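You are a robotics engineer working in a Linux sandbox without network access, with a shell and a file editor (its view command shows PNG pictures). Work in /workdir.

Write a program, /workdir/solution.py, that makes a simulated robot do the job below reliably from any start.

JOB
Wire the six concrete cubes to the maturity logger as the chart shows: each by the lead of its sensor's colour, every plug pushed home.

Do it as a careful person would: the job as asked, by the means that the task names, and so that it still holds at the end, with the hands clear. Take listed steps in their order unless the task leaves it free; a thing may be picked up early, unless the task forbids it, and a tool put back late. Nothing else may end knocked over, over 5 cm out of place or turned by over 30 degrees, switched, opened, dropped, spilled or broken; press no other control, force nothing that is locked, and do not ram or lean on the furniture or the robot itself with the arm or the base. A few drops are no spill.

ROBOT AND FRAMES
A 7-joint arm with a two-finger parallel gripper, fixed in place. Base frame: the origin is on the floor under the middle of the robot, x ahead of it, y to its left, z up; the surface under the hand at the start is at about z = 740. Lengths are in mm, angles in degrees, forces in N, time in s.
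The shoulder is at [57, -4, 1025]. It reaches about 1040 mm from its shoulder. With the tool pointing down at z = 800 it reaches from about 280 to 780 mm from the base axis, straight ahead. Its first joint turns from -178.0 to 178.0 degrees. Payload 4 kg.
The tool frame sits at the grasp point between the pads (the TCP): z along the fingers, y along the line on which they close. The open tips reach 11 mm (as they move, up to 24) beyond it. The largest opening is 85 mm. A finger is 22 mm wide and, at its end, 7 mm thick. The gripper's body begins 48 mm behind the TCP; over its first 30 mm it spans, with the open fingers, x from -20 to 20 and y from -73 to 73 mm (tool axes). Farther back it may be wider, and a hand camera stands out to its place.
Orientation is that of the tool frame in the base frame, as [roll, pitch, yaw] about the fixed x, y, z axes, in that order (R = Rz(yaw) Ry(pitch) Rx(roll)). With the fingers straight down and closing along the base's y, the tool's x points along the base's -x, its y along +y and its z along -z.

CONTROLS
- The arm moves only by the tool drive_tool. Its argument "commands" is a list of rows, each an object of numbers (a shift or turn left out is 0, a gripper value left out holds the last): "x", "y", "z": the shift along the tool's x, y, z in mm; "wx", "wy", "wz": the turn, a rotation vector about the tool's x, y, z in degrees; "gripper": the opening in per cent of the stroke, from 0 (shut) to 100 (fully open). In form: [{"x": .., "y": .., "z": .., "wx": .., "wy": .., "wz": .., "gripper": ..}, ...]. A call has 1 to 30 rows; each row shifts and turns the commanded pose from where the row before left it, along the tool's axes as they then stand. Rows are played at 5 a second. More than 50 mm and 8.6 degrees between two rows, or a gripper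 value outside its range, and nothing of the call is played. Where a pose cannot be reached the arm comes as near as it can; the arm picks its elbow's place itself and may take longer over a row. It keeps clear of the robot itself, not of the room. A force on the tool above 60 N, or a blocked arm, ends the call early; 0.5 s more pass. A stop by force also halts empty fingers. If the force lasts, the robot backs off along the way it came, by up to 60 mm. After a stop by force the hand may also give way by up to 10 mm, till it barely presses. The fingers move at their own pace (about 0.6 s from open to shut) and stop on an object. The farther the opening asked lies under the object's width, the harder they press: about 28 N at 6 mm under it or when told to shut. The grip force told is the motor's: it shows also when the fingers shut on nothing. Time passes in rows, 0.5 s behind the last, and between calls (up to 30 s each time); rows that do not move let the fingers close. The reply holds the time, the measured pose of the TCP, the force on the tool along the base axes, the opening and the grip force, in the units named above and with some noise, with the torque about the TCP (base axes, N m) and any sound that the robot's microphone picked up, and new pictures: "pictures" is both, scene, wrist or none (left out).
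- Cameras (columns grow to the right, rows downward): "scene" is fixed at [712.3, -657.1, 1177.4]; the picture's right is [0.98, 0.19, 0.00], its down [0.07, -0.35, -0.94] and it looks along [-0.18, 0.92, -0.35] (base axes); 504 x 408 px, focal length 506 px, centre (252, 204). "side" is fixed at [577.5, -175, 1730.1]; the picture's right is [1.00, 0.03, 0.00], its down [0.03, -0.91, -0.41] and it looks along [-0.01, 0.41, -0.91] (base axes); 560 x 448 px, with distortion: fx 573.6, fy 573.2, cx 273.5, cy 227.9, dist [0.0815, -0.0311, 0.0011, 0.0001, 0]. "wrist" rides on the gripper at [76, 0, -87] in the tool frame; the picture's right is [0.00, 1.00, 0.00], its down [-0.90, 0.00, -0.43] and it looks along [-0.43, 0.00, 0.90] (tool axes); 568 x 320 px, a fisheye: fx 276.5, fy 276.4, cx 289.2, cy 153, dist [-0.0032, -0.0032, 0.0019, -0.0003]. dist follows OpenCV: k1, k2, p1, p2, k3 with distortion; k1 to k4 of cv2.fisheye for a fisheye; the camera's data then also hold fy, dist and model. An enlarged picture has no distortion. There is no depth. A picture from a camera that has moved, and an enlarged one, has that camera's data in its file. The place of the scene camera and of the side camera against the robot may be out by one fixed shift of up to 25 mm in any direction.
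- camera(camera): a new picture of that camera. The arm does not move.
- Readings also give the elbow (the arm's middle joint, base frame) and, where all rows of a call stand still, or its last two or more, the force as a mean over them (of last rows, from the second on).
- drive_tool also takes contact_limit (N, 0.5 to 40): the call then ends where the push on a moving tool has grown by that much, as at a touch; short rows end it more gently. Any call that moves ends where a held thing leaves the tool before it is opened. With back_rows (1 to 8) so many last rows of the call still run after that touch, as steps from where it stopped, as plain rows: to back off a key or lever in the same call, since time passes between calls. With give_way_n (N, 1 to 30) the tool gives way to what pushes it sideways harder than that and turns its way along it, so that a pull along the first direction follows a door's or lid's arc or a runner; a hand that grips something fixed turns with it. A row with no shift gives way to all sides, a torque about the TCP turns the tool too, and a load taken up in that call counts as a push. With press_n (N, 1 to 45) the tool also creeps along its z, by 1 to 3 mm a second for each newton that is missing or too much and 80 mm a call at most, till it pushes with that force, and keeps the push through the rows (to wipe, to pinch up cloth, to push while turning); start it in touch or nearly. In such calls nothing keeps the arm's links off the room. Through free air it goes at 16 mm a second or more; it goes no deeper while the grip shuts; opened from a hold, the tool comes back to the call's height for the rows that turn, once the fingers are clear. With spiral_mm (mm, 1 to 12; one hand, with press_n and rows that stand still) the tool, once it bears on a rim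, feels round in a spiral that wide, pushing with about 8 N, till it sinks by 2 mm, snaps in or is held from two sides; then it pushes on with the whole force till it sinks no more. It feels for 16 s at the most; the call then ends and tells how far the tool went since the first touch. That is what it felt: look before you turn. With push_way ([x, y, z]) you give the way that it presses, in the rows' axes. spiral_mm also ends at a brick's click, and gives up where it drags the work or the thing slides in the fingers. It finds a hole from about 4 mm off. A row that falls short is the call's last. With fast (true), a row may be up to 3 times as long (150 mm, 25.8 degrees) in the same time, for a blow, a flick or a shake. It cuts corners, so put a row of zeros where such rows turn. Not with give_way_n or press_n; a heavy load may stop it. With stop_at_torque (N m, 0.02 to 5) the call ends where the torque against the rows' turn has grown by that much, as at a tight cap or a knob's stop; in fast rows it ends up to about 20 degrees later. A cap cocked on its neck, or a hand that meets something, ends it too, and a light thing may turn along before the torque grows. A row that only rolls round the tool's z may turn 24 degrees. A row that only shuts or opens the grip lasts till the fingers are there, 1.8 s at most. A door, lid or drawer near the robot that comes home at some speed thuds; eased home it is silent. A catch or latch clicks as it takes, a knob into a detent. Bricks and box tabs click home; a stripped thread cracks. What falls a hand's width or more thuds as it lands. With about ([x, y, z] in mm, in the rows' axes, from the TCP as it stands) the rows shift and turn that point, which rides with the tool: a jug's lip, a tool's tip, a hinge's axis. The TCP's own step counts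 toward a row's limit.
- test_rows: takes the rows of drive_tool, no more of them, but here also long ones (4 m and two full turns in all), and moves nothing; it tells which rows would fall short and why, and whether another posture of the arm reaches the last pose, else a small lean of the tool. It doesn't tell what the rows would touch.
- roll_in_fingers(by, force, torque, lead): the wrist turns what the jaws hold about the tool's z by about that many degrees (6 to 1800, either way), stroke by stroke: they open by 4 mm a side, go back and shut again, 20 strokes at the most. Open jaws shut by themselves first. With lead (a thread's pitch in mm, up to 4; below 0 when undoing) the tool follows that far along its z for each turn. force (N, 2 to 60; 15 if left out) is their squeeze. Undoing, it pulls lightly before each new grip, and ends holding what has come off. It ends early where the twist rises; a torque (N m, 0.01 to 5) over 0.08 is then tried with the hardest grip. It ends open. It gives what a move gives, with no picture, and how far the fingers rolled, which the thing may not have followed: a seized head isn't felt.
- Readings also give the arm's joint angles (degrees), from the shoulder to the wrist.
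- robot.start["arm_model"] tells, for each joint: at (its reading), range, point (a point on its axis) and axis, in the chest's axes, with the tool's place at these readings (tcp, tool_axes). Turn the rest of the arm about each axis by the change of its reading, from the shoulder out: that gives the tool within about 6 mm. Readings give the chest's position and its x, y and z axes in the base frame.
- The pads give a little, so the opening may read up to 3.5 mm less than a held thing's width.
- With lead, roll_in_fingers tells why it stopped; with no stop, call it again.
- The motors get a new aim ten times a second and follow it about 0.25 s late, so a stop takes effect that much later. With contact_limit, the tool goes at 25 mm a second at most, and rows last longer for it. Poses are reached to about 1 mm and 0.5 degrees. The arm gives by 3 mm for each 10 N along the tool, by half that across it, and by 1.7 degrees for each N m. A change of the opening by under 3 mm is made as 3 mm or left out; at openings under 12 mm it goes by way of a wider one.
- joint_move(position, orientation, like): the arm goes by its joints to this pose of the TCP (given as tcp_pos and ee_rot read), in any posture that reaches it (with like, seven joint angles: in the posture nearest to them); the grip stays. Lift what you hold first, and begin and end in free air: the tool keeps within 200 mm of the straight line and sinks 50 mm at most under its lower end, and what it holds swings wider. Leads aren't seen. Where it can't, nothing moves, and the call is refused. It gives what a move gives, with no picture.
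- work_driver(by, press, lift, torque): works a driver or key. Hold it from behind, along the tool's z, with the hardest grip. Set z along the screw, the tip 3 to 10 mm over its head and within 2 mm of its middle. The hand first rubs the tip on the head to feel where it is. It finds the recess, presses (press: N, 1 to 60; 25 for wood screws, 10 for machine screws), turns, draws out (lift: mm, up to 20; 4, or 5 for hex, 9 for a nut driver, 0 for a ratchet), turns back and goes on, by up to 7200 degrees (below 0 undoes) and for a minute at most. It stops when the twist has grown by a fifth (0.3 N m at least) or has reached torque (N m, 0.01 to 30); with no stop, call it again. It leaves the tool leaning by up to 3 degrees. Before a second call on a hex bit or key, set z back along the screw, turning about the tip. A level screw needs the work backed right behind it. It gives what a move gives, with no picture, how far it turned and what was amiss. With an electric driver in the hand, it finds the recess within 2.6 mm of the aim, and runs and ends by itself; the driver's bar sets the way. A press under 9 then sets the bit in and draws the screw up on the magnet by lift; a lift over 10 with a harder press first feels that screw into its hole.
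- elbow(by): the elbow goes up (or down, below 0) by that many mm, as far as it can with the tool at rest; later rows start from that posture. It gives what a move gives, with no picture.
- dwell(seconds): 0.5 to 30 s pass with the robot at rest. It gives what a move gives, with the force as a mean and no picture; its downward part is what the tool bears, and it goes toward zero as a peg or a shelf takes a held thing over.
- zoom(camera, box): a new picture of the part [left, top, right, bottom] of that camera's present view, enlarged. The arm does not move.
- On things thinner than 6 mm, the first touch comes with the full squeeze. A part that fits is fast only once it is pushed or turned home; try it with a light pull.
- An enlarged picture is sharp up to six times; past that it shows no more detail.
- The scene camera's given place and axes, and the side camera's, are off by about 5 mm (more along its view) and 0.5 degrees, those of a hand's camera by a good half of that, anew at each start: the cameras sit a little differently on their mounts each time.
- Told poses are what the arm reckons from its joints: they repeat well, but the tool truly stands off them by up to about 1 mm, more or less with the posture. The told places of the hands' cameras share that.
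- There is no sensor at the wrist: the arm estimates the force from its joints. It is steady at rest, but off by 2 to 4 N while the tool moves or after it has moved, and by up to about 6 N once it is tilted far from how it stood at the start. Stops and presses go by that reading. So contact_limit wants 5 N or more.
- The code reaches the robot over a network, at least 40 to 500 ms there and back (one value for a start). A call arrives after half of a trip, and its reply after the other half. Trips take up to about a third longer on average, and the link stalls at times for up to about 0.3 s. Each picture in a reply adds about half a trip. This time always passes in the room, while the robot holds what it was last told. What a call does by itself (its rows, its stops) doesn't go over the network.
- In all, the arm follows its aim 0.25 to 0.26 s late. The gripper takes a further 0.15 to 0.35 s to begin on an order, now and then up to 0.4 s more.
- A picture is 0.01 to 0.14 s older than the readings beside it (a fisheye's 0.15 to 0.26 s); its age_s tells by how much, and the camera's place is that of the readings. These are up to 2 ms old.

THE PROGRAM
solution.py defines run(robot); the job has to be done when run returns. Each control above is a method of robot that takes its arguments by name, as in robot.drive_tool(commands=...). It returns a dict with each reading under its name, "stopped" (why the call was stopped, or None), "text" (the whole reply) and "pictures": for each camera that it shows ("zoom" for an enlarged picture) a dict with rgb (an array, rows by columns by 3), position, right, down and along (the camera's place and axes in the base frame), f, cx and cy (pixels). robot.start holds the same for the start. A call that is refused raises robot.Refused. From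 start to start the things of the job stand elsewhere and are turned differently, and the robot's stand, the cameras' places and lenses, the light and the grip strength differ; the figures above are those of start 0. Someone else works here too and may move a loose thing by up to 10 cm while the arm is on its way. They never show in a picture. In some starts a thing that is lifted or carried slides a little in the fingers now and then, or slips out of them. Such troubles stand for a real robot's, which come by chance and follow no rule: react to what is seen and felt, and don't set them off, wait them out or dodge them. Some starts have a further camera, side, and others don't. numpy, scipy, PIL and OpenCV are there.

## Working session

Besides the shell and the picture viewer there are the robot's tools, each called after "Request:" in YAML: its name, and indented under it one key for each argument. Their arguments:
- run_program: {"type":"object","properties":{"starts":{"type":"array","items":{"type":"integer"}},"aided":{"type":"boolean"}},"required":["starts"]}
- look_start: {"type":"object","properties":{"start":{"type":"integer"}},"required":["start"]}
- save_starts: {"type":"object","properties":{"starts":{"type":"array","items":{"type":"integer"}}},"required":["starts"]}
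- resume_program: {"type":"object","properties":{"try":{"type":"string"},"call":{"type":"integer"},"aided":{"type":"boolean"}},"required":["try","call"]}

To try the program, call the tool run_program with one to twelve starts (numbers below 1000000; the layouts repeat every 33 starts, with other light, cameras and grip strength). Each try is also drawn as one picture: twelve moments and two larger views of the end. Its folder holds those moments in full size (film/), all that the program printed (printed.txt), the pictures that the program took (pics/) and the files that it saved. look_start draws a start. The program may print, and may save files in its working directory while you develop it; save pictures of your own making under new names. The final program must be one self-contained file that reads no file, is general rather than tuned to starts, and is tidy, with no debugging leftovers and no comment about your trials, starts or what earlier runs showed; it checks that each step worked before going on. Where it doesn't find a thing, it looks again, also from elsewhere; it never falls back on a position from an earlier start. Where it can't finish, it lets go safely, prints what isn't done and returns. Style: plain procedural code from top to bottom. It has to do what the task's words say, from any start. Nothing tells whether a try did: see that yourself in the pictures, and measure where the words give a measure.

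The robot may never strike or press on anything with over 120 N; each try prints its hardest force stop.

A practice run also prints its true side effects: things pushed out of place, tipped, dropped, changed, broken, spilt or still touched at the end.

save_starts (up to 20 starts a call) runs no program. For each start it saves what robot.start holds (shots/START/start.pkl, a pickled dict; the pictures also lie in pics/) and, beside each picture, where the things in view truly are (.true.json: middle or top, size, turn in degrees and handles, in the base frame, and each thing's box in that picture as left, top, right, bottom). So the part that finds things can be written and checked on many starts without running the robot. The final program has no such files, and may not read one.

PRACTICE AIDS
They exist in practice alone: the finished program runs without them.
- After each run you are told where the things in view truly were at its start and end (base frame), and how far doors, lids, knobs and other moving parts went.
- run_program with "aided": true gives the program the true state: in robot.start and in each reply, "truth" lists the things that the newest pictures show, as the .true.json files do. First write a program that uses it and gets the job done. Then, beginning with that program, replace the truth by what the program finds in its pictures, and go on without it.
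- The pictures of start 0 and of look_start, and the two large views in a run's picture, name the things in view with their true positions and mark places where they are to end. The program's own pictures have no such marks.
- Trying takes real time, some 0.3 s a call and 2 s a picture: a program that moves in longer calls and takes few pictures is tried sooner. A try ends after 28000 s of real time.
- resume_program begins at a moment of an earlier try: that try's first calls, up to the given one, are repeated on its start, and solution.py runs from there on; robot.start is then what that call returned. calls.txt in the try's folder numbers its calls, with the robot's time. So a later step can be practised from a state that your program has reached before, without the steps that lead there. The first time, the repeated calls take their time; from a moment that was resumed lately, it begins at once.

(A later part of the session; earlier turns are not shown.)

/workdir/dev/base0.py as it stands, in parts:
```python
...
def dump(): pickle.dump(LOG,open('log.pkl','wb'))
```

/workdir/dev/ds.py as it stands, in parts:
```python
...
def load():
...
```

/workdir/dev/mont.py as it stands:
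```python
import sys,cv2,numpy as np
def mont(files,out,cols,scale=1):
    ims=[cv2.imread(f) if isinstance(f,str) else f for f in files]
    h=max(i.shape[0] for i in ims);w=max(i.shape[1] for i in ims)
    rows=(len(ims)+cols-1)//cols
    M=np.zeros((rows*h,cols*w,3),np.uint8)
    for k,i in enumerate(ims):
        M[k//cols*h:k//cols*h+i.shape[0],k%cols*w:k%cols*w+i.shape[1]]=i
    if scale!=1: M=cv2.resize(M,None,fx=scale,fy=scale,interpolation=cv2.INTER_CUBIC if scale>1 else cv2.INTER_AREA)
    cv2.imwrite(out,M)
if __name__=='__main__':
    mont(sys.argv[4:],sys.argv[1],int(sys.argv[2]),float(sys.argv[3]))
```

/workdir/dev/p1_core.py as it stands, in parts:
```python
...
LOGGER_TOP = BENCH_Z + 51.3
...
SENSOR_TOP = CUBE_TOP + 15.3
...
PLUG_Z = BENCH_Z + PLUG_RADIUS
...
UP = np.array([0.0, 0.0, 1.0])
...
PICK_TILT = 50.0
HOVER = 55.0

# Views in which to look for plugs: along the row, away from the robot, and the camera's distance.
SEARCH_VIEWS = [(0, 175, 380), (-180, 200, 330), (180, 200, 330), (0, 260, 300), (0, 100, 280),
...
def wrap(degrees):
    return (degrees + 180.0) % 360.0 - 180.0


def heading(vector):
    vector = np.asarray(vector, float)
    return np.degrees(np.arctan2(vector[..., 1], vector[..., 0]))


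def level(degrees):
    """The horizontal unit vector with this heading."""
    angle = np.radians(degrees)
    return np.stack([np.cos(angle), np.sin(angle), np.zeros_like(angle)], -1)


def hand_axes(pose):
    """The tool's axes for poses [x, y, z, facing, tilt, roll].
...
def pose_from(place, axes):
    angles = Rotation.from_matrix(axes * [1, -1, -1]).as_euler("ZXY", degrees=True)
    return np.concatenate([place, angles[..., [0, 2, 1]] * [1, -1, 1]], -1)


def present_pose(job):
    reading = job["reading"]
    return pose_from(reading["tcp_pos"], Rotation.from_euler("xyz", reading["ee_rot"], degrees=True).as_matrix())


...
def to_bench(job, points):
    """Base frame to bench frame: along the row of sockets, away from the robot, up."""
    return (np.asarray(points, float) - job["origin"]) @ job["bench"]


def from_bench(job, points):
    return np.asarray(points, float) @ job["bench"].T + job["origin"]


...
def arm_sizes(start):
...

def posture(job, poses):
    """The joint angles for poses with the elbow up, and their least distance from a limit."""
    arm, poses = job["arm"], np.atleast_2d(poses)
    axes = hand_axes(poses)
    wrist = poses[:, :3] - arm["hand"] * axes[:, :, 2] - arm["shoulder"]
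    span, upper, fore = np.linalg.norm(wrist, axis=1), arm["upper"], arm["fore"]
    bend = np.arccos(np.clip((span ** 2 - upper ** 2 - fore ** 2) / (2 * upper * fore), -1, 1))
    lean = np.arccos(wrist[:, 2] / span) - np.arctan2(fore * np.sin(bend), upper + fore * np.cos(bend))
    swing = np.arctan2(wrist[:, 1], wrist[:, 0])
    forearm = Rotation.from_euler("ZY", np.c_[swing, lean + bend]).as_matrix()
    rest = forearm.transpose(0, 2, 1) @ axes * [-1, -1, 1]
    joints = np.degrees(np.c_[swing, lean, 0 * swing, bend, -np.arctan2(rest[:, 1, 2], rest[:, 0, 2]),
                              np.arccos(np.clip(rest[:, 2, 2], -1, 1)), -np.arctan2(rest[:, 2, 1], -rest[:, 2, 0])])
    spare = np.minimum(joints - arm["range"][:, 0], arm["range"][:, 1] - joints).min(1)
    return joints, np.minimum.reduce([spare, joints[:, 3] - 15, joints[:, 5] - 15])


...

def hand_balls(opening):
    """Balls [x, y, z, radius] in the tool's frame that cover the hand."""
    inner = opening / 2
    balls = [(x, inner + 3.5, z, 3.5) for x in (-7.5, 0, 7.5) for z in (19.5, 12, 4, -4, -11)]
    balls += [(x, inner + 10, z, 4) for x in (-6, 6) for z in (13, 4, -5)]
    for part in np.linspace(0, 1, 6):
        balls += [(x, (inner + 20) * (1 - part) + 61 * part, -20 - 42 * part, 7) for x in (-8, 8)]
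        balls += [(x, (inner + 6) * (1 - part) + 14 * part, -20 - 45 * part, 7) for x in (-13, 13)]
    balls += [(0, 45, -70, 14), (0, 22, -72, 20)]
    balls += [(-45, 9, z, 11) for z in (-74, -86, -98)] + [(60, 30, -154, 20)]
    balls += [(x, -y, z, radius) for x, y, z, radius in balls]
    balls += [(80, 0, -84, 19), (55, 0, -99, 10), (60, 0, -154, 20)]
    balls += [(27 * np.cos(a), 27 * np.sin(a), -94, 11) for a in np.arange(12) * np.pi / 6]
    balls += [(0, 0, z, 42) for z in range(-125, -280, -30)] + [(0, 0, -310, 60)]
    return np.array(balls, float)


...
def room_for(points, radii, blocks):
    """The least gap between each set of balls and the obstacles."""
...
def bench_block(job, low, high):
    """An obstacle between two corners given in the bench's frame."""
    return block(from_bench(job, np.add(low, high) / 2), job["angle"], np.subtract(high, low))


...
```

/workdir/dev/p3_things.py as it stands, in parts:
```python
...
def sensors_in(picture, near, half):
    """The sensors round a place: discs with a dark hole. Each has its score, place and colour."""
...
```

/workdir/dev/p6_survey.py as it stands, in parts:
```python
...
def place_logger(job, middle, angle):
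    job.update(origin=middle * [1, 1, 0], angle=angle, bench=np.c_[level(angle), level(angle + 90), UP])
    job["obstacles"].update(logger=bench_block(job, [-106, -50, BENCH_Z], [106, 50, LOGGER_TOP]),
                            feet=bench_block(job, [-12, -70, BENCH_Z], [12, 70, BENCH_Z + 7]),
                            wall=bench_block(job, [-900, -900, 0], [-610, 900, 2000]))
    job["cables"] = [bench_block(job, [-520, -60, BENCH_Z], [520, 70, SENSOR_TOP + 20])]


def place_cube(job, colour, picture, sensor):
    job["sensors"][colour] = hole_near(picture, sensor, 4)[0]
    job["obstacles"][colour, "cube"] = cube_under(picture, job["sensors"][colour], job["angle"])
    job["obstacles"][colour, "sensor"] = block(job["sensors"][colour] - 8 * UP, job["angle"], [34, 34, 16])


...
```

```bash
cd /workdir; cat dev/p7_pick.py dev/p8_plug.py dev/p9_dev.py
```

```text
# ---------------------------------------------------------------- taking a plug

def clutter_map(picture, centre, half, own=None):
    """A map of where leads lie on the bench, leaving out one plug's own outline."""
    grid = top_grid(np.array([*centre[:2], BENCH_Z + 3]), half, 1.0)
    shares = {name: sample(picture, grid, share) for name, share in shares_of(picture).items()}
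    unseen = np.isnan(shares.pop("black"))
    disc = cv2.getStructuringElement(cv2.MORPH_ELLIPSE, (17, 17))
    shares["white"] = cv2.morphologyEx(np.nan_to_num(shares["white"]), cv2.MORPH_TOPHAT, disc)
    taken = np.nan_to_num(np.max(list(shares.values()), 0)) > 0.5
    taken = cv2.morphologyEx(taken.astype(np.uint8), cv2.MORPH_OPEN, np.ones((2, 2))) > 0
    if own is not None:
        shown = at_height(picture, project(picture, own["place"]), BENCH_Z + 3)
        along, across = np.moveaxis((grid - shown) @ level(np.array([own["heading"], own["heading"] + 90])).T, -1, 0)
        taken &= (np.abs(along) > 30) | (np.abs(across) > PLUG_RADIUS + 2)
    gaps = cv2.distanceTransform((~taken & ~unseen).astype(np.uint8), cv2.DIST_L2, 5)
    return {"corner": grid[0, 0], "gaps": gaps}


def gaps_at(clutter, points):
    """How far points are from the nearest lead."""
    index = np.round((points[..., :2] - clutter["corner"][:2]) * [1, -1]).astype(int)
    inside = ((index >= 0) & (index < len(clutter["gaps"]))).all(-1)
    index = np.clip(index, 0, len(clutter["gaps"]) - 1)
    return clutter["gaps"][index[..., 1], index[..., 0]] * inside


def pad_corners(opening):
    return np.array([(x, y, PAD_END) for x in (-PAD_HALF, PAD_HALF) for y in (-opening / 2 - 6, opening / 2 + 6)])


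def grasp_poses(place, facing, tilt, roll, opening):
    """Poses with the pads' lower ends round a place and just touching the bench."""
    facing, tilt, roll = np.broadcast_arrays(facing, tilt, roll)
    pinch = np.stack([-8 * np.clip(tilt / 25, -1, 1), 0 * tilt, 0 * tilt + PAD_END - 4], -1)
    poses = pose_with(pinch, place, facing, tilt, roll)
    poses[..., 2] += BENCH_Z - in_base(poses, pad_corners(opening))[..., 2].min(-1)
    return poses


def crowding(clutter, poses, opening):
    """The share of the fingers' way down and inwards that runs over a lead."""
    along, across = combinations(np.arange(-10, 11, 4), np.arange(7, opening / 2 + 8, 2.5))
    ways = level(poses[:, 3:4] + [0, 90])
    middles = in_base(poses, pad_corners(0))
    weights = np.exp(-(middles[..., 2:] - middles[..., 2:].min(1, keepdims=True)) / 8)
    middles = (middles * weights).sum(1) / weights.sum(1)
    points = middles[:, None] + np.c_[np.r_[along, along], np.r_[across, -across]] @ ways
    return (gaps_at(clutter, points) < 1).mean(1)


def reachable(job, poses, spare):
    """Which poses the arm can take and also come down to from above."""
    return (posture(job, poses)[1] > spare) & (posture(job, shifted(poses, UP * HOVER))[1] > spare / 2)


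def plugging_grasp(job, plug, clutter):
    """The grasp from behind in which a plug can be pushed home, if there is reach and room for it."""
    turn, behind = combinations([0, -8, 8, -16, 16], [9, 7.5, 11])
    poses = grasp_poses(plug["place"] - behind[:, None] * level(plug["heading"]), plug["heading"] + turn, PICK_TILT, 0, OPENING)
    crowd, room = crowding(clutter, poses, OPENING), hand_room(job, poses, OPENING)
    good = reachable(job, poses, 3) & (room > 4) & (crowd < 0.04)
    cost = np.abs(turn) + 2 * np.abs(behind - 9) + 300 * crowd + np.maximum(12 - room, 0)
    if not good.any():
        return None
    return {"pose": poses[good][cost[good].argmin()], "opening": OPENING, "plugging": True, "cost": cost[good].min()}


def fetching_grasp(job, plug, clutter):
    """Any grasp in which a plug can be moved to a better place."""
    best = None
    for opening, turns in ((OPENING, [0, -10, 10]), (32, [-20, 20, -30, 30]), (40, [-40, 40])):
        turn, about, tilt, roll, behind = combinations(turns, [0, 180], np.arange(-30, 56, 10), np.arange(-21, 22, 7), [9, 3, -4])
        poses = grasp_poses(plug["place"] - behind[:, None] * level(plug["heading"]),
                            plug["heading"] + turn + about, tilt, roll, opening)
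        cost = 50 + 0.02 * turn ** 2 + 0.12 * roll ** 2 + 0.1 * np.abs(tilt - 15) + 0.3 * np.abs(behind - 3)
        good = reachable(job, poses, 3)
        poses, cost = poses[good], cost[good]
        if good.any():
            room = hand_room(job, poses, opening)
            cost += 150 * crowding(clutter, poses, opening) + 2 * np.maximum(12 - room, 0) + 1000 * (room < 3)
            if cost.min() < (best["cost"] if best else 1000):
                best = {"pose": poses[cost.argmin()], "opening": opening, "plugging": False, "cost": cost.min()}
    return best


def grasp_for(job, plug, picture, fetch_only):
    clutter = clutter_map(picture, plug["place"], 50, plug)
    return (not fetch_only and plugging_grasp(job, plug, clutter)) or fetching_grasp(job, plug, clutter)


def hidden(job, picture, place):
    """Whether something that stands on the bench is between the camera and a place."""
    line = np.linspace(place, picture["position"], 80)
    return room_for(line, 0.0, job["obstacles"].values()) < 0


def loose_plugs(job, picture, colour, near, half):
    plugs = plugs_in(picture, colour, np.array([*near[:2], PLUG_Z]), half)
    return [plug for plug in plugs if plug["score"] > 0.55 and not hidden(job, picture, plug["place"])]


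def find_plugs(job, colour):
    """Loose plugs of a colour and the picture that shows them, looking from one place after another."""
    for along, away, distance in SEARCH_VIEWS:
        place = from_bench(job, [along, away, PLUG_Z])
        picture = look_at(job, place, distance, 0.62 * distance)
        if (along, away, distance) == SEARCH_VIEWS[0]:
            job["clutter"] = clutter_map(picture, place, 260)
        plugs = loose_plugs(job, picture, colour, place, 0.7 * distance)
        if plugs:
            return plugs, picture
    return [], None


def come_over(job, plug, grasp, fetch_only):
    """Bring the open fingers over a plug and look again from there, till the grasp stands."""
    for _ in range(4):
        if not travel(job, shifted(grasp["pose"], UP * HOVER)):
            break
        if job["reading"]["gripper_width"] < 55:
            set_fingers(job, 60)
        picture = close_up(job, plug["place"], 65)
        plugs = loose_plugs(job, picture, plug["colour"], plug["place"], 60)
        log(job, " near", [(round(p["score"], 2), (p["place"] - plug["place"]).round(1)[:2].tolist(), round(wrap(p["heading"] - plug["heading"]))) for p in plugs])  # DEV
        if not plugs:
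            break
        plug = min(plugs, key=lambda other: np.linalg.norm(other["place"] - plug["place"]))
        grasp = grasp_for(job, plug, picture, fetch_only)
        if not grasp:
            break
        if miss(job, shifted(grasp["pose"], UP * HOVER)) < 70:
            return plug, grasp
    return None, None


def take(job, plug, grasp):
    """Lower the fingers round a plug and shut them. Gives the plug's middle and pin in the tool's frame."""
    pose = grasp["pose"]
    go(job, shifted(pose, UP * HOVER), grasp["opening"])
    if go(job, shifted(pose, UP * 16), step=20):
        go(job, shifted(pose, UP * -3), step=2.5, contact_limit=6)
    height = present_pose(job)[2] - pose[2]
    width = None
    if height < (2.0 if grasp["plugging"] else 5.0):
        go(job, shifted(pose, UP * (min(height, 1.5) + 1.2 if height < 2 else height + 0.5)))
        width = set_fingers(job, 0)
    log(job, " take", grasp["plugging"], "touch", height, "width", width, "rest", present_pose(job) - pose)  # DEV
    if width is None or not 9 < width < (13.5 if grasp["plugging"] else 25):
        let_go(job, grasp["opening"], UP * HOVER)
        return None
    now = present_pose(job)
    axes = hand_axes(now)
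    middle, pin = (plug["place"] - now[:3]) @ axes, level(plug["heading"]) @ axes
    pin = np.cross([0, 1, 0], UP @ axes) * np.sign(np.cross([0, 1, 0], UP @ axes) @ pin)
    return {"colour": plug["colour"], "middle": middle * [1, 0, 1], "pin": pin / np.linalg.norm(pin), "pose": now}


def let_go(job, opening, away):
    set_fingers(job, opening)
    go(job, shifted(present_pose(job), away), step=15)


def holding(job):
    return job["reading"]["gripper_width"] > 8


def free_spot(job, held, anchor):
    """The pose in which to lay a held plug down so that it can be taken from behind."""
    taken = held["pose"]
    place, way = in_base(taken, [held["middle"]])[0], heading(hand_axes(taken) @ held["pin"])
    along, away, turn = combinations(np.arange(-260, 261, 20), np.arange(90, 291, 20), np.arange(-180, 180, 15))
    spots = from_bench(job, np.c_[along, away, 0 * turn + PLUG_Z])
    poses = pose_with(held["middle"], spots, taken[3] + turn, taken[4], taken[5])
    poses[:, 2] = taken[2]
    cost = 0.08 * np.linalg.norm(spots - place, axis=1) + 0.2 * np.abs(turn)
    gaps = gaps_at(job["clutter"], spots[:, None] + np.array([-25, -9, 5, 22])[:, None] * level(way + turn)[:, None])
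    cost += 3 * np.maximum([15, 32, 25, 15] - gaps, 0).sum(1)
    if anchor is not None:
        cost += np.maximum(np.linalg.norm(spots - anchor, axis=1) - 350, 0)
    later = [grasp_poses(spots - 9 * level(way + turn), way + turn + off, PICK_TILT, 0, OPENING) for off in (0, -12, 12)]
    good = reachable(job, poses, 3) & reachable(job, later[0], 8)
    cost += sum(20 * ~reachable(job, grasps, 5) for grasps in later)
    good = np.nonzero(good)[0]
    good = good[np.argsort(cost[good])[:1200]]
    if not len(good):
        return taken
    cost = cost[good] + 20 * np.maximum(15 - hand_room(job, poses[good], 32), 0)
    cost += sum(weight * np.maximum(15 - hand_room(job, grasps[good], OPENING), 0) for weight, grasps in zip((10, 1, 1), later))
    log(job, " spot", to_bench(job, spots[good[cost.argmin()]]), "turn", turn[good[cost.argmin()]], "cost", cost.min())  # DEV
    return poses[good[cost.argmin()]]


def lay_down(job, held, anchor):
    """Carry a held plug to a free spot and leave it there."""
    pose = free_spot(job, held, anchor)
    if travel(job, shifted(pose, UP * 15), 815) and holding(job):
        go(job, shifted(pose, UP * 0.5), step=4, contact_limit=8)
    log(job, " laid", present_pose(job) - pose, job["reading"]["gripper_width"])  # DEV
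    let_go(job, 28, UP * HOVER)


# ---------------------------------------------------------------- plugging in

def socket_place(job, colour, end):
    if end == "sensor":
        return job["sensors"][colour]
    return socket_places(from_bench(job, [0, 0, LOGGER_TOP]), job["angle"])[job["channels"][colour] - 1]


def plugging_pose(job, held, hole):
    """The pose with the held plug's tip at a hole and its pin upright, from the side with the most room."""
    tilt = -np.degrees(np.arctan2(held["pin"][0], held["pin"][2]))
    facing = job["angle"] + np.arange(-180, 180, 5.0)
    poses = pose_with(held["middle"] + PIN_TIP * held["pin"], hole, facing, tilt)
    path = [shifted(poses, UP * height) for height in (-PIN_TIP + BARREL_FRONT - 4, 40, 90)]
    spare = np.min([posture(job, step)[1] for step in path], 0)
    room = hand_room(job, path[0], OPENING)
    cost = 0.15 * np.abs(wrap(facing - job["angle"] + 90)) + 0.05 * np.abs(wrap(facing - held["pose"][3]))
    cost += 2 * np.maximum(15 - spare, 0) + 4 * np.maximum(12 - room, 0) + 1000 * ((spare < 2) | (room < -1))
    log(job, " facing", wrap(facing[cost.argmin()] - job["angle"]), "spare", spare[cost.argmin()], "room", room[cost.argmin()])  # DEV
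    return poses[cost.argmin()]


def push_home(job, held, end):
    """Carry a held plug to its socket and push it in; True if it clicked."""
    colour = held["colour"]
    hole = socket_place(job, colour, end)
    pose = plugging_pose(job, held, hole)
    go(job, shifted(present_pose(job), UP * 40), step=15)
    close_up(job, in_base(present_pose(job), [held["middle"]])[0], 40)  # DEV
    if not (travel(job, shifted(pose, UP * 30), 900) and holding(job)):
        return False
    picture = close_up(job, hole + 30 * UP, 50)
    seen, match = hole_near(picture, hole, 6)
    log(job, " hole", match, (seen - hole) @ level(np.array([pose[3], pose[3] + 90])).T, "width", job["reading"]["gripper_width"], "pose err", present_pose(job) - shifted(pose, UP * 30))  # DEV
    if match > 0.75:
        pose = shifted(pose, seen - hole)
    go(job, shifted(pose, UP * 6), step=12)
    close_up(job, hole + 15 * UP, 40)  # DEV
    go(job, shifted(pose, UP * -20), step=2.5, contact_limit=8)
    depth = pose[2] - present_pose(job)[2]
    log(job, " touch depth", depth, job["reading"]["wrist_force"], job["reading"].get("heard"))  # DEV
    close_up(job, hole + 15 * UP, 40)  # DEV
    down = (-UP @ hand_axes(present_pose(job))).tolist()
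    search = {"spiral_mm": 5} if depth < 4 else {}
    reading = note(job, job["robot"].drive_tool(commands=[{"x": 0.0}] * 8, press_n=30, push_way=down, **search))
    log(job, " press", reading.get("heard"), reading["stopped"], present_pose(job) - pose, reading["wrist_force"], reading["gripper_width"])  # DEV
    close_up(job, hole + 15 * UP, 40)  # DEV
    if "snap" not in str(reading.get("heard")):
        go(job, shifted(pose, UP * 40), step=10)
        return False
    let_go(job, 22, -45 * hand_axes(pose)[:, 2])
    job["plugged"].add((colour, end))
    job["obstacles"][colour, end, "plug"] = block(seen + 25 * UP, job["angle"], [12, 12, 50])
    job["cables"].append(block(seen + 40 * UP, job["angle"], [80, 80, 80]))
    return True


def connect(job, colour, end):
    """Put a loose plug of a colour into the logger or the sensor, trying again where a step fails."""
    other = "sensor" if end == "logger" else "logger"
    anchor = socket_place(job, colour, other) if (colour, other) in job["plugged"] else None
    fetch_only = False
    for _ in range(8):
        plugs, picture = find_plugs(job, colour)
        choices = [(plug, grasp_for(job, plug, picture, fetch_only)) for plug in plugs]
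        log(job, colour, end, [(round(p["score"], 2), to_bench(job, p["place"])[:2].round().tolist(), round(wrap(p["heading"] - job["angle"])), g and (round(g["cost"]), np.round(wrap(g["pose"][3:] - [p["heading"], 0, 0])).tolist())) for p, g in choices])  # DEV
        choices = [choice for choice in choices if choice[1]]
        if not choices:
            return False
        plug, grasp = come_over(job, *min(choices, key=lambda choice: choice[1]["cost"]), fetch_only)
        if not plug:
            continue
        held = take(job, plug, grasp)
        fetch_only = grasp["plugging"] and not held
        if held and grasp["plugging"] and push_home(job, held, end):
            return True
        if held and holding(job):
            lay_down(job, held, anchor)
    return False


def run(robot):
    job = {"robot": robot, "reading": robot.start, "arm": arm_sizes(robot.start), "camera error": np.zeros(6),
           "obstacles": {}, "cables": [], "sensors": {}, "plugged": set()}
    job["lens"] = lens_in_tool(job)
    for step, thing in ((find_logger, "logger"), (find_cubes, "six cubes"), (find_chart, "chart")):
        if not step(job):
            print(f"Nothing is wired: the {thing} could not be made out.")
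            return
    spans = {colour: np.linalg.norm(socket_place(job, colour, "sensor") - job["origin"]) for colour in COLOURS}
    for colour in sorted(COLOURS, key=spans.get):
        for end in ("logger", "sensor"):
            if not connect(job, colour, end):
                print(f"Not done: the {colour} lead is not in its {end}.")
                break
    for along in (-300, 0, 300):  # DEV
        look_at(job, from_bench(job, [along, 40, CUBE_TOP]), 340, 200, 20)  # DEV
    print("plugged", len(job["plugged"]), "t", job["reading"]["t"])  # DEV


def log(job, *items):
    def short(v):
        if isinstance(v, (float, np.floating)): return '%.2f' % v
        if isinstance(v, np.ndarray): return str(np.round(v, 1).tolist())
        return str(v).replace('np.float64', '').replace('np.float32', '')
    with open('log.txt', 'a') as f:
        print('%.0f #%d' % (job['reading']['t'], job.get('n', 0)), *map(short, items), file=f)


def keep(job, picture):
    import pickle
    job['n'] = job.get('n', 0) + 1
    meta = {k: v for k, v in picture.items() if k != 'rgb'}
    state = {k: v for k, v in job.items() if k not in ('robot', 'reading', 'lens', 'clutter')}
    with open('meta.pkl', 'ab') as f:
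        pickle.dump((job['n'], meta, present_pose(job), state), f)
```

```bash
cd /workdir; ls; ls runs 2>/dev/null | tail -30; cat dev/lg.sh dev/pics.py dev/hov.py dev/ends.py dev/x1.py
```

```text
dev
pics
runs
shots
solution.py
start0
003_start0
004_start0
005_start0
006_start5
007_start0
007_start1
007_start11
007_start13
007_start15
007_start18
007_start19
007_start2
007_start4
007_start6
007_start7
008_start0
008_start13
008_start2
008_start6
009_start2
010_start2
#!/bin/bash
# lg.sh RUN START [from to]
sed -n "${3:-1},${4:-999}p" /workdir/runs/$(printf %03d $1)_start$2/log.txt | sed 's/\.0\([],)]\)/\1/g; s/((\([0-9.]*\)),/(\1,/g; s/, /,/g; s/stopped in row [0-9]*: //; s/; the commanded pose is now the measured one//' | cut -c1-220
import sys,glob,cv2,numpy as np
from mont import mont
run=glob.glob('/workdir/runs/%s_start%s'%(sys.argv[1].zfill(3),sys.argv[2]))[0]
cols=int(sys.argv[3]);sc=float(sys.argv[4])
fs=sorted(glob.glob(run+'/pics/*zoom.png'),key=lambda f:int(f.split('/')[-1].split('_')[0]))
want=[]
for a in sys.argv[5:]:
    if '-' in a[1:]: x,y=a.split('-');want+=range(int(x),int(y)+1)
    else: want.append(int(a))
ims=[]
for n in want:
    i=cv2.imread(fs[n-1 if n>0 else n]);cv2.putText(i,'#%d'%n,(5,35),0,1.2,(255,0,255),3);ims.append(i)
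mont(ims,'/workdir/dev/a.png',cols,sc)
import sys,glob,cv2,re,numpy as np
from mont import mont
# hov.py RUN regex offset cols scale [starts]
ims=[]
for run in sorted(glob.glob('/workdir/runs/%s_start*'%sys.argv[1].zfill(3))):
    s=run.split('start')[1]
    if len(sys.argv)>6 and s not in sys.argv[6:]: continue
    fs=sorted(glob.glob(run+'/pics/*zoom.png'),key=lambda f:int(f.split('/')[-1].split('_')[0]))
    for l in open(run+'/log.txt'):
        if re.search(sys.argv[2],l):
            n=int(l.split()[1][1:])+int(sys.argv[3])
            if n>len(fs): continue
            i=cv2.imread(fs[n-1]);cv2.putText(i,'%s#%d'%(s,n),(5,550),0,1.7,(255,0,255),4);ims.append(i)
mont(ims[:60],'/workdir/dev/a.png',int(sys.argv[4]),float(sys.argv[5]));print(len(ims))
import sys,glob,cv2,numpy as np
from mont import mont
ims=[]
for run in sorted(glob.glob('/workdir/runs/%s_start*'%sys.argv[1].zfill(3))):
    if len(sys.argv)>3 and run.split('start')[1] not in sys.argv[3:]: continue
    fs=sorted(glob.glob(run+'/pics/*zoom.png'),key=lambda f:int(f.split('/')[-1].split('_')[0]))
    for f in fs[-3:]:
        i=cv2.imread(f)[:430];cv2.putText(i,run.split('start')[1],(5,35),0,1.2,(255,0,255),3);ims.append(i)
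mont(ims,'/workdir/dev/b.png',3 if len(ims)<=12 else 6,float(sys.argv[2]))

def keep(job, picture): pass

def run(robot):
    job = {"robot": robot, "reading": robot.start, "arm": arm_sizes(robot.start), "camera error": np.zeros(6)}
    job["reading"] = robot.drive_tool(commands=[{'x': 0.0}], pictures='wrist'); job['lens'] = lens_in_tool(job)
    p0 = present_pose(job); ways = np.array([level(p0[3]), level(p0[3] + 90), UP])
    hole = np.array([370.4, -170.0, LOGGER_TOP])
    f0 = np.array(robot.dwell(seconds=1)['wrist_force'])
    def shots():
        close_up(job, hole + 30 * UP, 40)
        c = robot.camera(camera='scene')['pictures']['scene']; x, y = project(c, hole + 25 * UP)
        robot.zoom(camera='scene', box=[float(x - 40), float(y - 40), float(x + 40), float(y + 40)])
    go(job, shifted(p0, -30 * UP), step=2.5, contact_limit=14)
    p1 = present_pose(job); print('depth', p0[2] - 6 - p1[2], job['reading']['wrist_force'])
    print(set_fingers(job, 19)); shots()
    top = hole + UP * (44 - (p0[2] - 6 - p1[2]))
    g = pose_with([PAD_HALF, 0, PAD_END], top + 3 * UP, p0[3], p0[4])
    g[:3] += ways[1] * ((p1[:3] - g[:3]) @ ways[1])
    go(job, g, step=10); print('boot', set_fingers(job, 0), job['reading']['gripper_force']); shots()
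    down = -UP @ hand_axes(p0); cmd = 0
    for step in [2] * 16:
        cmd += step
        r = note(job, robot.drive_tool(commands=[dict(zip('xyz', map(float, down * step)))] + [{'x': 0.0}] * 3))
        d = present_pose(job) - g
        print('%.1f' % cmd, (ways @ d[:3]).round(1), '%.1f' % d[4], (ways @ (r['wrist_force'] - f0)).round(1), r['gripper_width'], r.get('heard') or '', r['stopped'] or '')
        if r['stopped'] or r['wrist_force'][2] > 45: break
    shots()
    set_fingers(job, 20); go(job, shifted(present_pose(job), -50 * hand_axes(p0)[:, 2]), step=15); shots()
```

View /workdir/start0/pics/000_side.png

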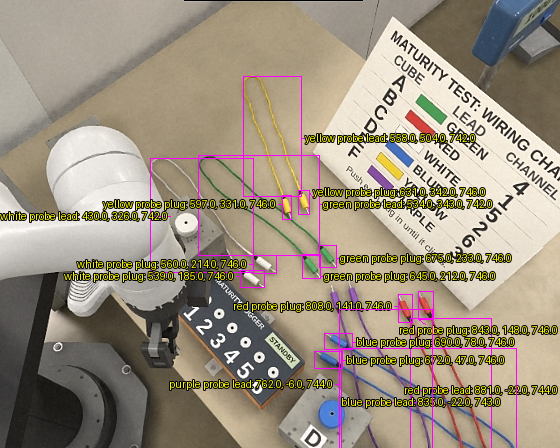

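```bash
cd /workdir; ls runs/008_start2 runs/008_start2/film; python3 dev/ends.py 8 0.9
```

```text
runs/008_start2:
calls.txt
film
film.png
log.txt
meta.pkl
pics
printed.txt
solution.py

runs/008_start2/film:
00_0s.png
01_70s.png
02_119s.png
03_196s.png
04_277s.png
05_461s.png
06_641s.png
07_926s.png
08_1092s.png
09_1346s.png
10_1573s.png
11_1859s.png
```

View /workdir/dev/b.png

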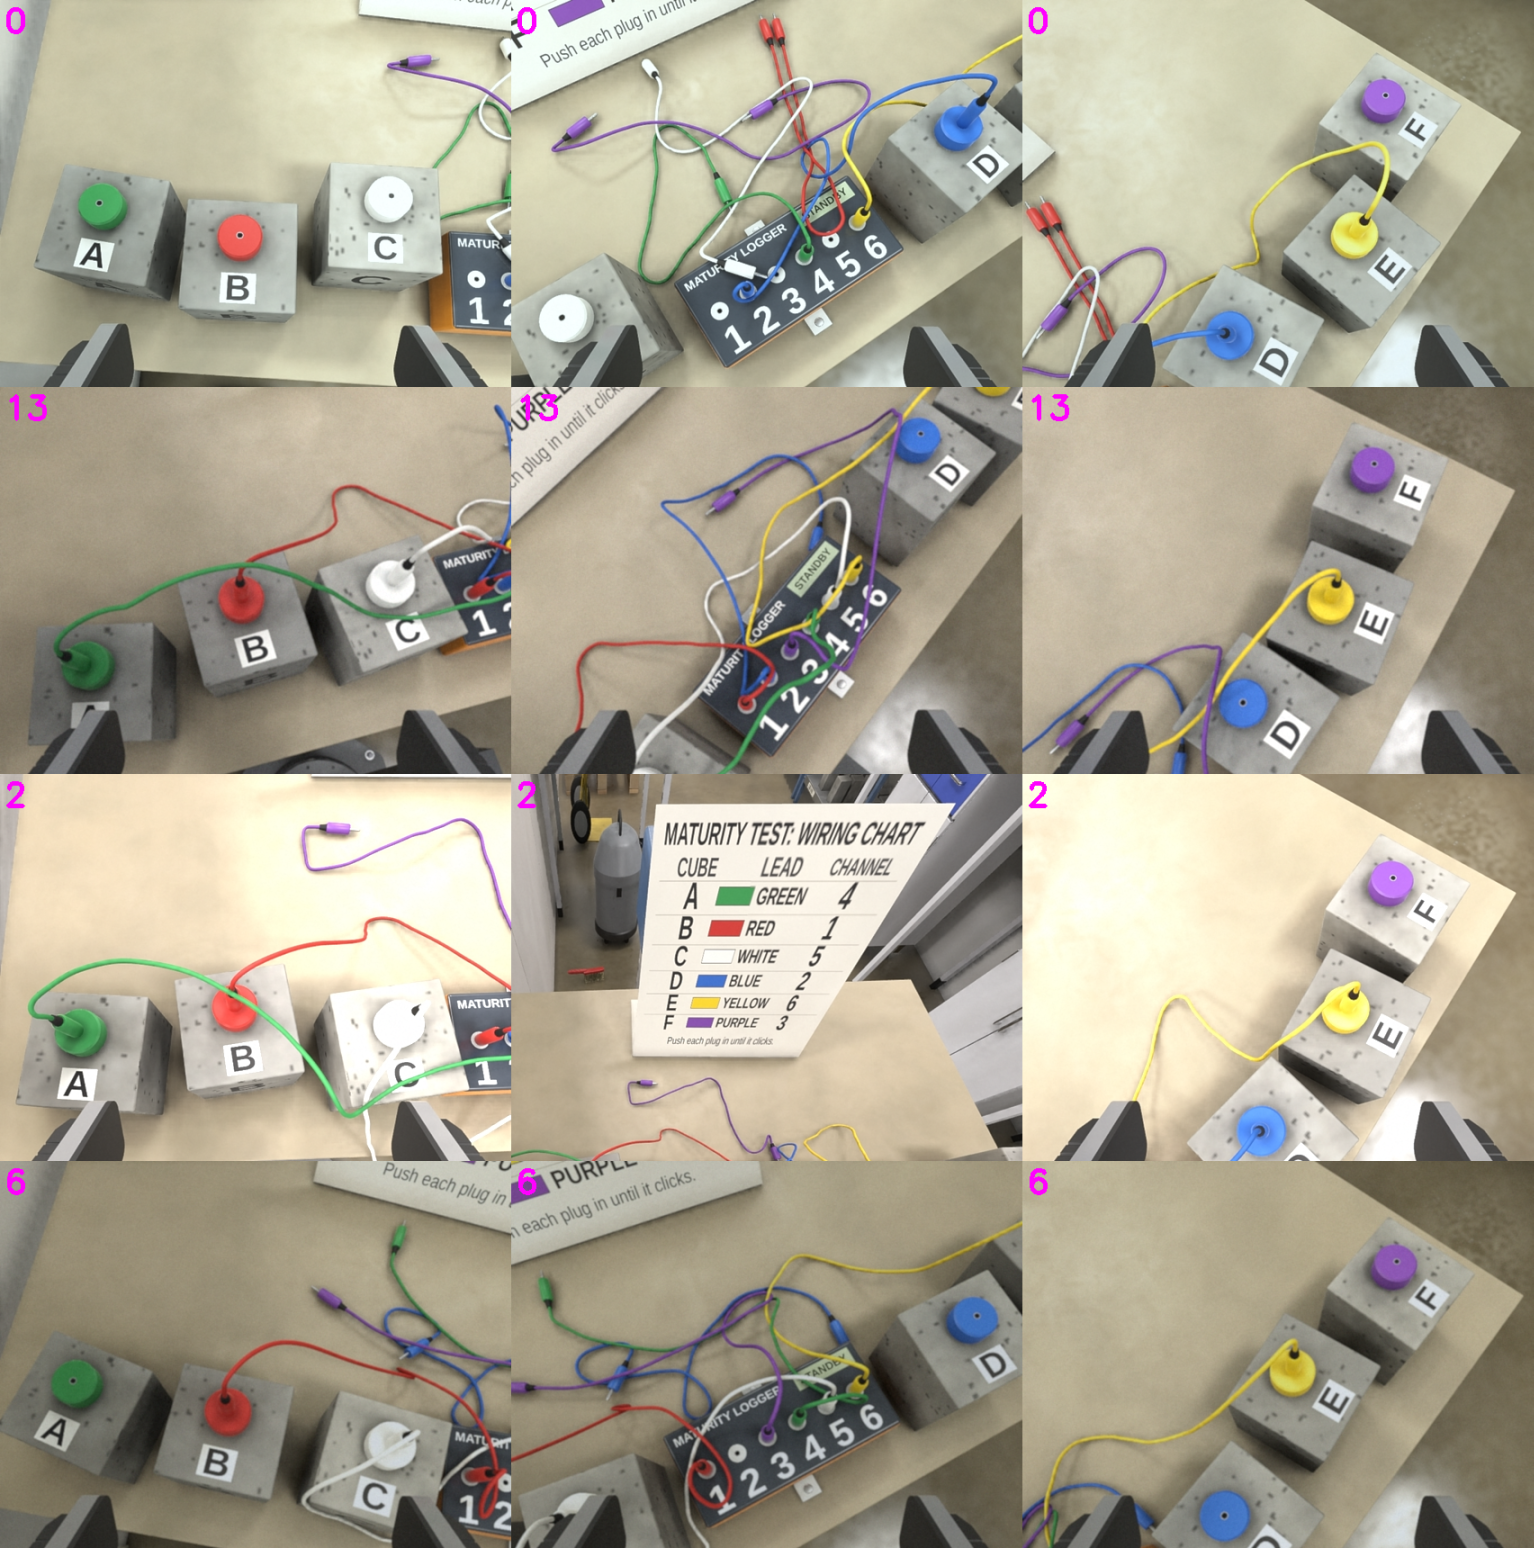

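```bash
cd /workdir; ls shots | tr '\n' ' '; ls shots/1 shots/1/pics; python3 - <<'E'
import pickle,json,glob,numpy as np
s=pickle.load(open('shots/1/start.pkl','rb'))
print(s.keys()); m=s['arm_model']
for k in m: print(k,m[k])
t=json.load(open(glob.glob('shots/1/pics/*scene*.true.json')[0]))
print(type(t)); 
for x in (t if isinstance(t,list) else t.get('things',t))[:40]: print(str(x)[:200])
E
cat dev/ds.py; grep -n "joint_move" runs/008_start2/calls.txt | head -3
```

```text
0 1 10 100 1000 11 12 13 14 15 16 17 18 19 2 20 21 22 23 24 25 26 27 28 29 3 30 31 32 33 34 35 4 5 6 66 67 7 8 9 shots/1:
pics
start.pkl

shots/1/pics:
000_scene.json
000_scene.png
000_scene.true.json
000_side.json
000_side.png
000_side.true.json
000_wrist.json
000_wrist.png
000_wrist.true.json
dict_keys(['stopped', 'text', 't', 'tcp_pos', 'ee_rot', 'wrist_force', 'wrist_torque', 'gripper_width', 'gripper_force', 'joint angles', 'elbow', 'chest position', 'chest axes', 'pictures', 'arm_model'])
at [52.46, 11.2, -0.03, 84.85, 0.09, 83.98, 127.6]
range [[-175.0, 175.0], [-126.0, 126.0], [-175.0, 175.0], [2.0, 145.0], [-175.0, 175.0], [-117.0, 117.0], [-175.0, 175.0]]
point [[60.0, 0.0, -128.4], [64.3, -3.3, 0.0], [94.2, 25.2, 206.4], [114.0, 61.5, 412.8], [235.2, 229.8, 390.8], [299.2, 313.5, 379.6], [299.2, 313.4, 212.2]]
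axis [[0.0, 0.0, 1.0], [-0.7929, 0.6093, 0.0], [-0.1183, -0.154, -0.981], [-0.7933, 0.6089, 0.0001], [-0.6055, -0.7889, 0.1054], [-0.7934, 0.6087, -0.0014], [-0.0008, 0.0013, 1.0]]
slides [False, False, False, False, False, False, False]
tcp [299.3, 313.2, 70.1]
tool_axes [[-1.0, -0.0018, -0.0008], [-0.0018, 1.0, -0.0013], [0.0008, -0.0013, -1.0]]
<class 'dict'>
{'name': 'green probe lead', 'centre': [536.0, 525.0, 742.0], 'corners': [[655.0, 425.0, 746.0], [451.0, 634.0, 742.0], [432.0, 616.0, 742.0], [627.0, 407.0, 746.0]], 'top_z': 746.0, 'box': [242, 192,
{'name': 'green probe plug', 'centre': [642.0, 388.0, 746.0], 'size': [12.0, 12.0, 52.0], 'yaw': 40.0, 'tilt': 90, 'foot_top_z': [740.0, 753.0], 'box': [297, 236, 310, 248]}
{'name': 'green probe plug', 'centre': [672.0, 408.0, 746.0], 'size': [12.0, 12.0, 52.0], 'yaw': 46.0, 'tilt': 90, 'foot_top_z': [740.0, 752.0], 'box': [310, 234, 326, 245]}
{'name': 'red probe lead', 'centre': [741.0, 288.0, 742.0], 'corners': [[868.0, 239.0, 742.0], [615.0, 344.0, 746.0], [588.0, 322.0, 746.0], [859.0, 215.0, 742.0]], 'top_z': 746.0, 'box': [272, 250, 4
{'name': 'red probe plug', 'centre': [573.0, 340.0, 746.0], 'size': [12.0, 12.0, 52.0], 'yaw': 40.0, 'tilt': 90, 'foot_top_z': [740.0, 753.0], 'box': [261, 242, 273, 255]}
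{'name': 'red probe plug', 'centre': [600.0, 363.0, 746.0], 'size': [12.0, 12.0, 52.0], 'yaw': 40.0, 'tilt': 90, 'foot_top_z': [740.0, 753.0], 'box': [276, 239, 289, 251]}
{'name': 'white probe lead', 'centre': [464.0, 573.0, 745.0], 'corners': [[444.0, 708.0, 745.0], [419.0, 703.0, 752.0], [482.0, 416.0, 746.0], [514.0, 435.0, 746.0]], 'top_z': 752.0, 'box': [236, 179,
{'name': 'white probe plug', 'centre': [488.0, 392.0, 746.0], 'size': [12.0, 12.0, 52.0], 'yaw': 15.0, 'tilt': 90, 'foot_top_z': [738.0, 754.0], 'box': [233, 226, 239, 238]}
{'name': 'white probe plug', 'centre': [519.0, 411.0, 746.0], 'size': [12.0, 12.0, 52.0], 'yaw': 12.0, 'tilt': 90, 'foot_top_z': [738.0, 754.0], 'box': [248, 224, 254, 236]}
{'name': 'blue probe lead', 'centre': [803.0, 129.0, 743.0], 'corners': [[919.0, 58.0, 742.0], [687.0, 217.0, 747.0], [658.0, 193.0, 746.0], [906.0, 36.0, 742.0]], 'top_z': 747.0, 'box': [313, 288, 46
{'name': 'blue probe plug', 'centre': [636.0, 203.0, 746.0], 'size': [12.0, 12.0, 52.0], 'yaw': 62.0, 'tilt': 90, 'foot_top_z': [739.0, 754.0], 'box': [283, 285, 295, 295]}
{'name': 'blue probe plug', 'centre': [666.0, 228.0, 747.0], 'size': [12.0, 12.0, 52.0], 'yaw': -111.0, 'tilt': 90, 'foot_top_z': [740.0, 753.0], 'box': [290, 278, 314, 290]}
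{'name': 'yellow probe lead', 'centre': [512.0, 655.0, 743.0], 'corners': [[436.0, 772.0, 742.0], [414.0, 756.0, 742.0], [592.0, 530.0, 746.0], [617.0, 540.0, 746.0]], 'top_z': 746.0, 'box': [247, 175
{'name': 'yellow probe plug', 'centre': [602.0, 508.0, 746.0], 'size': [12.0, 12.0, 52.0], 'yaw': 23.0, 'tilt': 90, 'foot_top_z': [738.0, 754.0], 'box': [291, 212, 299, 222]}
{'name': 'yellow probe plug', 'centre': [633.0, 522.0, 746.0], 'size': [12.0, 12.0, 52.0], 'yaw': 40.0, 'tilt': 90, 'foot_top_z': [740.0, 753.0], 'box': [302, 211, 315, 221]}
{'name': 'purple probe lead', 'centre': [725.0, 142.0, 742.0], 'corners': [[663.0, 281.0, 746.0], [632.0, 263.0, 746.0], [779.0, 15.0, 742.0], [801.0, 30.0, 742.0]], 'top_z': 746.0, 'box': [287, 268, 
import glob,pickle,sys,os,json
for _f in sorted(glob.glob('/workdir/dev/p[0-9]_*.py')): exec(open(_f).read())
from mont import mont
np.set_printoptions(suppress=True,linewidth=200)
def load():
    if os.path.exists('dev/ds.pkl'): return pickle.load(open('dev/ds.pkl','rb'))
    out={}
    for f in sorted(glob.glob('runs/007_*/data.pkl')):
        D=pickle.load(open(f,'rb'));centre,angle=D.pop('frame')
        e,m,a=fit_logger([ring_sighting(D[k],centre,angle) for k in ['log%d'%i for i in range(5)]+['over']],centre,angle)
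        s=int(f.split('start')[1].split('/')[0]);print(s,e.round(2),m.round(1),round(a,2))
        out[s]=({k:corrected(p,e) for k,p in D.items()},{'origin':m*[1,1,0],'bench':np.c_[level(a),level(a+90),UP],'angle':a})
    pickle.dump(out,open('dev/ds.pkl','wb'));return out
def u8(a): return np.clip(np.nan_to_num(a),0,255).astype(np.uint8)[...,::-1].copy()
1:1 6.9 s joint_move
4:4 9.3 s joint_move
7:7 17.6 s joint_move
```

```bash
cd /workdir; python3 - <<'E'
import json,glob
t=json.load(open('shots/1/pics/000_scene.true.json'))
for x in t['things']:
    if 'probe' not in x['name']: print(str(x)[:230])
E
python3 - <<'E'
import re
s=open('/workdir/dev/p1_core.py').read()
a=s.index('def posture(job, poses):'); b=s.index('def hand_balls(opening):')
new='''def turned(axis, angles):
    """The matrices of turns about the y or z axis."""
    cos, sin = np.cos(np.radians(angles)), np.sin(np.radians(angles))
    one, nil = np.ones_like(cos), np.zeros_like(cos)
    rows = [[cos, nil, sin], [nil, one, nil], [-sin, nil, cos]] if axis == "y" else [[cos, -sin, nil], [sin, cos, nil], [nil, nil, one]]
    return np.moveaxis(np.array(rows), (0, 1), (-2, -1))


def ball_joint(axes):
    """The angles about z, y and z that give these axes."""
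    return np.degrees([np.arctan2(axes[..., 1, 2], axes[..., 0, 2]), np.arccos(np.clip(axes[..., 2, 2], -1, 1)),
                       np.arctan2(axes[..., 2, 1], -axes[..., 2, 0])])


def postures(job, poses):
    """For each pose and each swivel of the elbow: the joint angles, and their least distance from a limit."""
    arm, poses = job["arm"], np.atleast_2d(poses)[:, None]
    axes = hand_axes(poses[:, 0])[:, None]
    wrist = poses[..., :3] - arm["hand"] * axes[..., 2] - arm["shoulder"]
    span, upper, fore = np.linalg.norm(wrist, axis=-1), arm["upper"], arm["fore"]
    bend = np.arccos(np.clip((span ** 2 - upper ** 2 - fore ** 2) / (2 * upper * fore), -1, 1))
    rise, bend = np.degrees([np.arctan2(fore * np.sin(bend), upper + fore * np.cos(bend)), bend])
    upper_axes = (turned("z", heading(wrist)) @ turned("y", np.degrees(np.arccos(wrist[..., 2] / span)))
                  @ turned("z", SWIVELS) @ turned("y", -rise))
    swing, lean, twist = ball_joint(upper_axes)
    back = np.abs(twist) > 90
    roll, flex, spin = ball_joint(np.swapaxes(upper_axes @ turned("y", bend), -1, -2) @ axes * [-1, -1, 1])
    joints = np.stack([wrap(swing + 180 * back), np.where(back, -lean, lean), wrap(180 * back - twist),
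                       bend + 0 * twist, -roll, flex, -spin], -1)
    spare = np.minimum(joints - arm["range"][:, 0], arm["range"][:, 1] - joints).min(-1)
    elbow_room = room_for((arm["shoulder"] + upper * upper_axes[..., 2])[..., None, :], 110, job["walls"])
    return joints, np.minimum.reduce([spare, joints[..., 3] - 15, flex - 10, elbow_room / 4])


def poses_at(job, joints):
    """The poses that rows of joint angles give."""
    arm = job["arm"]
    upper = Rotation.from_euler("ZYZ", joints[:, :3] * [1, 1, -1], degrees=True)
    fore = upper * Rotation.from_euler("Y", joints[:, 3:4], degrees=True)
    axes = (fore * Rotation.from_euler("ZYZ", joints[:, 4:] * [-1, 1, -1], degrees=True)).as_matrix() * [-1, -1, 1]
    wrist = arm["shoulder"] + arm["upper"] * upper.apply(UP) + arm["fore"] * fore.apply(UP)
    return pose_from(wrist + arm["hand"] * axes[:, :, 2], axes)


'''
s=s[:a]+new+s[b:]
s=s.replace('HOVER = 55.0\n','HOVER = 55.0\nSWIVELS = np.arange(-60, 61, 15.0)\n')
open('/workdir/dev/p1_core.py','w').write(s)
E
cat > dev/lay.py <<'E'
from ds import *
def layouts():
    for s in range(33):
        st=pickle.load(open('shots/%d/start.pkl'%s,'rb'));T=[]
        for f in glob.glob('shots/%d/pics/*.true.json'%s):
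            for x in json.load(open(f))['things']:
                if not any(x['name']==y['name'] and x.get('centre')==y.get('centre') for y in T): T.append(x)
        yield s,st,T
E
```

```text
(no output)
```

```bash
cd /workdir; python3 - <<'E'
import json,glob
for c in ('scene','side','wrist'):
  t=json.load(open('shots/1/pics/000_%s.true.json'%c)); print(t.keys(), set(x['name'] for x in t['things']))
E
cat > dev/t1.py <<'E'
from lay import *
st=pickle.load(open('shots/0/start.pkl','rb'))
job={'arm':arm_sizes(st),'reading':st,'walls':[]};print(job['arm'])
q=np.array(st['joint angles']);print(q,poses_at(job,q[None]),present_pose(job))
J,S=postures(job,present_pose(job));print(J[0].round(0),S.round(0))
print(np.abs(poses_at(job,J[0])-present_pose(job)).max(0))
E
python3 dev/t1.py; python3 - <<'E'
import pickle
f=open('/workdir/runs/008_start2/meta.pkl','rb')
L=[]
try:
    while 1: L.append(pickle.load(f))
except EOFError: pass
print(L[20][3].keys())
E
```

```text
dict_keys(['time_s', 'things']) {'white probe lead', 'green probe lead', 'blue probe lead', 'blue probe plug', 'green probe plug', 'red probe lead', 'yellow probe lead', 'white probe plug', 'purple probe lead', 'red probe plug', 'yellow probe plug'}
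dict_keys(['time_s', 'things']) {'white probe lead', 'green probe lead', 'blue probe lead', 'blue probe plug', 'green probe plug', 'red probe lead', 'yellow probe lead', 'white probe plug', 'purple probe lead', 'red probe plug', 'yellow probe plug'}
dict_keys(['time_s', 'things']) {'white probe lead', 'green probe lead', 'blue probe lead', 'blue probe plug', 'green probe plug', 'red probe lead', 'yellow probe lead', 'white probe plug', 'purple probe lead', 'red probe plug', 'yellow probe plug'}
{'shoulder': array([  60. ,   -0.1, 1024.8]), 'upper': np.float64(420.7930013676558), 'fore': np.float64(314.43516024770514), 'hand': np.float64(309.50027463638867), 'range': array([[-175.,  175.],
       [-126.,  126.],
       [-175.,  175.],
       [   2.,  145.],
       [-175.,  175.],
       [-117.,  117.],
       [-175.,  175.]])}
[-38.8  25.1 -64.   91.5  23.   77.9 152. ] [[ 470.79149055   31.99657264 1030.45184083  179.97580266   -0.02396507    0.04252617]] [ 458.3   35.  1035.2 -179.9   -0.     0. ]
[[-124.  -43.  -84.   93.  -43.   92. -140.]
 [  56.   34.   85.   93.  -34.   84. -149.]
 [  52.   25.   69.   93.  -23.   79. -160.]
 [  38.   17.   44.   93.  -12.   75. -172.]
 [   5.   14.    0.   93.   -0.   74.  175.]
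 [ -28.   17.  -44.   93.   12.   75.  162.]
 [ -42.   25.  -69.   93.   23.   79.  150.]
 [ -46.   34.  -85.   93.   34.   84.  139.]
 [ 134.  -43.   84.   93.   43.   92.  130.]] [[25. 26. 15.  3. -0. 13. 25. 33. 25.]]
[0. 0. 0. 0. 0. 0.]
dict_keys(['arm', 'camera error', 'obstacles', 'cables', 'sensors', 'plugged', 'n', 'origin', 'angle', 'bench', 'channels'])
```

```bash
cd /workdir; sed -i 's/    back = np.abs(twist) > 90/    back = np.abs(wrap(swing - heading(wrist))) > 90/' dev/p1_core.py
python3 - <<'E'
import sys; sys.path.insert(0,'dev')
from ds import *
D=load(); print(D.keys()); print(D[0][0].keys())
E
```

```text
dict_keys([0, 1, 11, 13, 15, 18, 19, 2, 4, 6, 7])
dict_keys(['over', 'log0', 'log1', 'log2', 'log3', 'log4', 'row0', 'row1', 'cube0', 'cube1', 'cube2', 'cube3', 'cube4', 'cube5', 'plugs0', 'plugs1', 'plugs2', 'chart'])
```

```bash
cd /workdir; cat > dev/lay.py <<'E'
from ds import *
def truth(s):
    T=[]
    for f in glob.glob('shots/%d/pics/*.true.json'%s):
        for x in json.load(open(f))['things']:
            if not any(x['name']==y['name'] and x.get('centre')==y.get('centre') for y in T): T.append(x)
    return T
def jobs():
    if os.path.exists('dev/jobs.pkl'): return pickle.load(open('dev/jobs.pkl','rb'))
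    out={}
    for s,(P,fr) in load().items():
        st=pickle.load(open('shots/%d/start.pkl'%s,'rb'))
        job={'arm':arm_sizes(st),'reading':{k:v for k,v in st.items() if k!='pictures'},'obstacles':{},'sensors':{},'plugged':set(),'walls':[]}
        place_logger(job,fr['origin']+UP*LOGGER_TOP,fr['angle'])
        job['walls']=[job['obstacles']['wall']]
        job['channels']=dict(green=4,red=1,white=5,blue=2,yellow=6,purple=3)
        for k,(c,u) in enumerate(zip('green red white blue yellow purple'.split(),[-445,-315,-184,190,317,446])):
            p=P['cube%d'%k];near=from_bench(job,[u,0,SENSOR_TOP])
            f=min(sensors_in(p,near,90),key=lambda x:np.linalg.norm(x['place']-near))
            place_cube(job,c,p,f['place'])
        job['obstacles']['chart']=bench_block(job,[-330,370,740],[330,600,1010])
        job['plugs']=[]
        T=truth(s)
        for x in T:
            if x['name'].endswith('plug'):
                c=x['name'].split()[0];p=np.array(x['centre']);h=x['yaw']+90
                side=1 if c in('white','green','yellow') else -1
                if level(h)@level(job['angle'])*side<0: h+=180
                job['plugs'].append({'colour':c,'place':np.array([*p[:2],PLUG_Z]),'heading':wrap(h)})
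        out[s]=job
    pickle.dump(out,open('dev/jobs.pkl','wb'));return out
if __name__=='__main__':
    for s,job in jobs().items():
        print(s,to_bench(job,job['arm']['shoulder'])[:2].round(),{c[0]:to_bench(job,p)[:2].round().astype(int).tolist() for c,p in job['sensors'].items()})
        print('   ',[(p['colour'][0],*to_bench(job,p['place'])[:2].round().astype(int).tolist(),int(wrap(p['heading']-job['angle']))) for p in sorted(job['plugs'],key=lambda p:p['colour'])])
E
python3 dev/lay.py | sed 's/, /,/g;s/'"'"'//g'
```

```text
Traceback (most recent call last):
  File "/workdir/dev/lay.py", line 33, in <module>
    for s,job in jobs().items():
                 ~~~~^^
  File "/workdir/dev/lay.py", line 19, in jobs
    f=min(sensors_in(p,near,90),key=lambda x:np.linalg.norm(x['place']-near))
ValueError: min() iterable argument is empty
```

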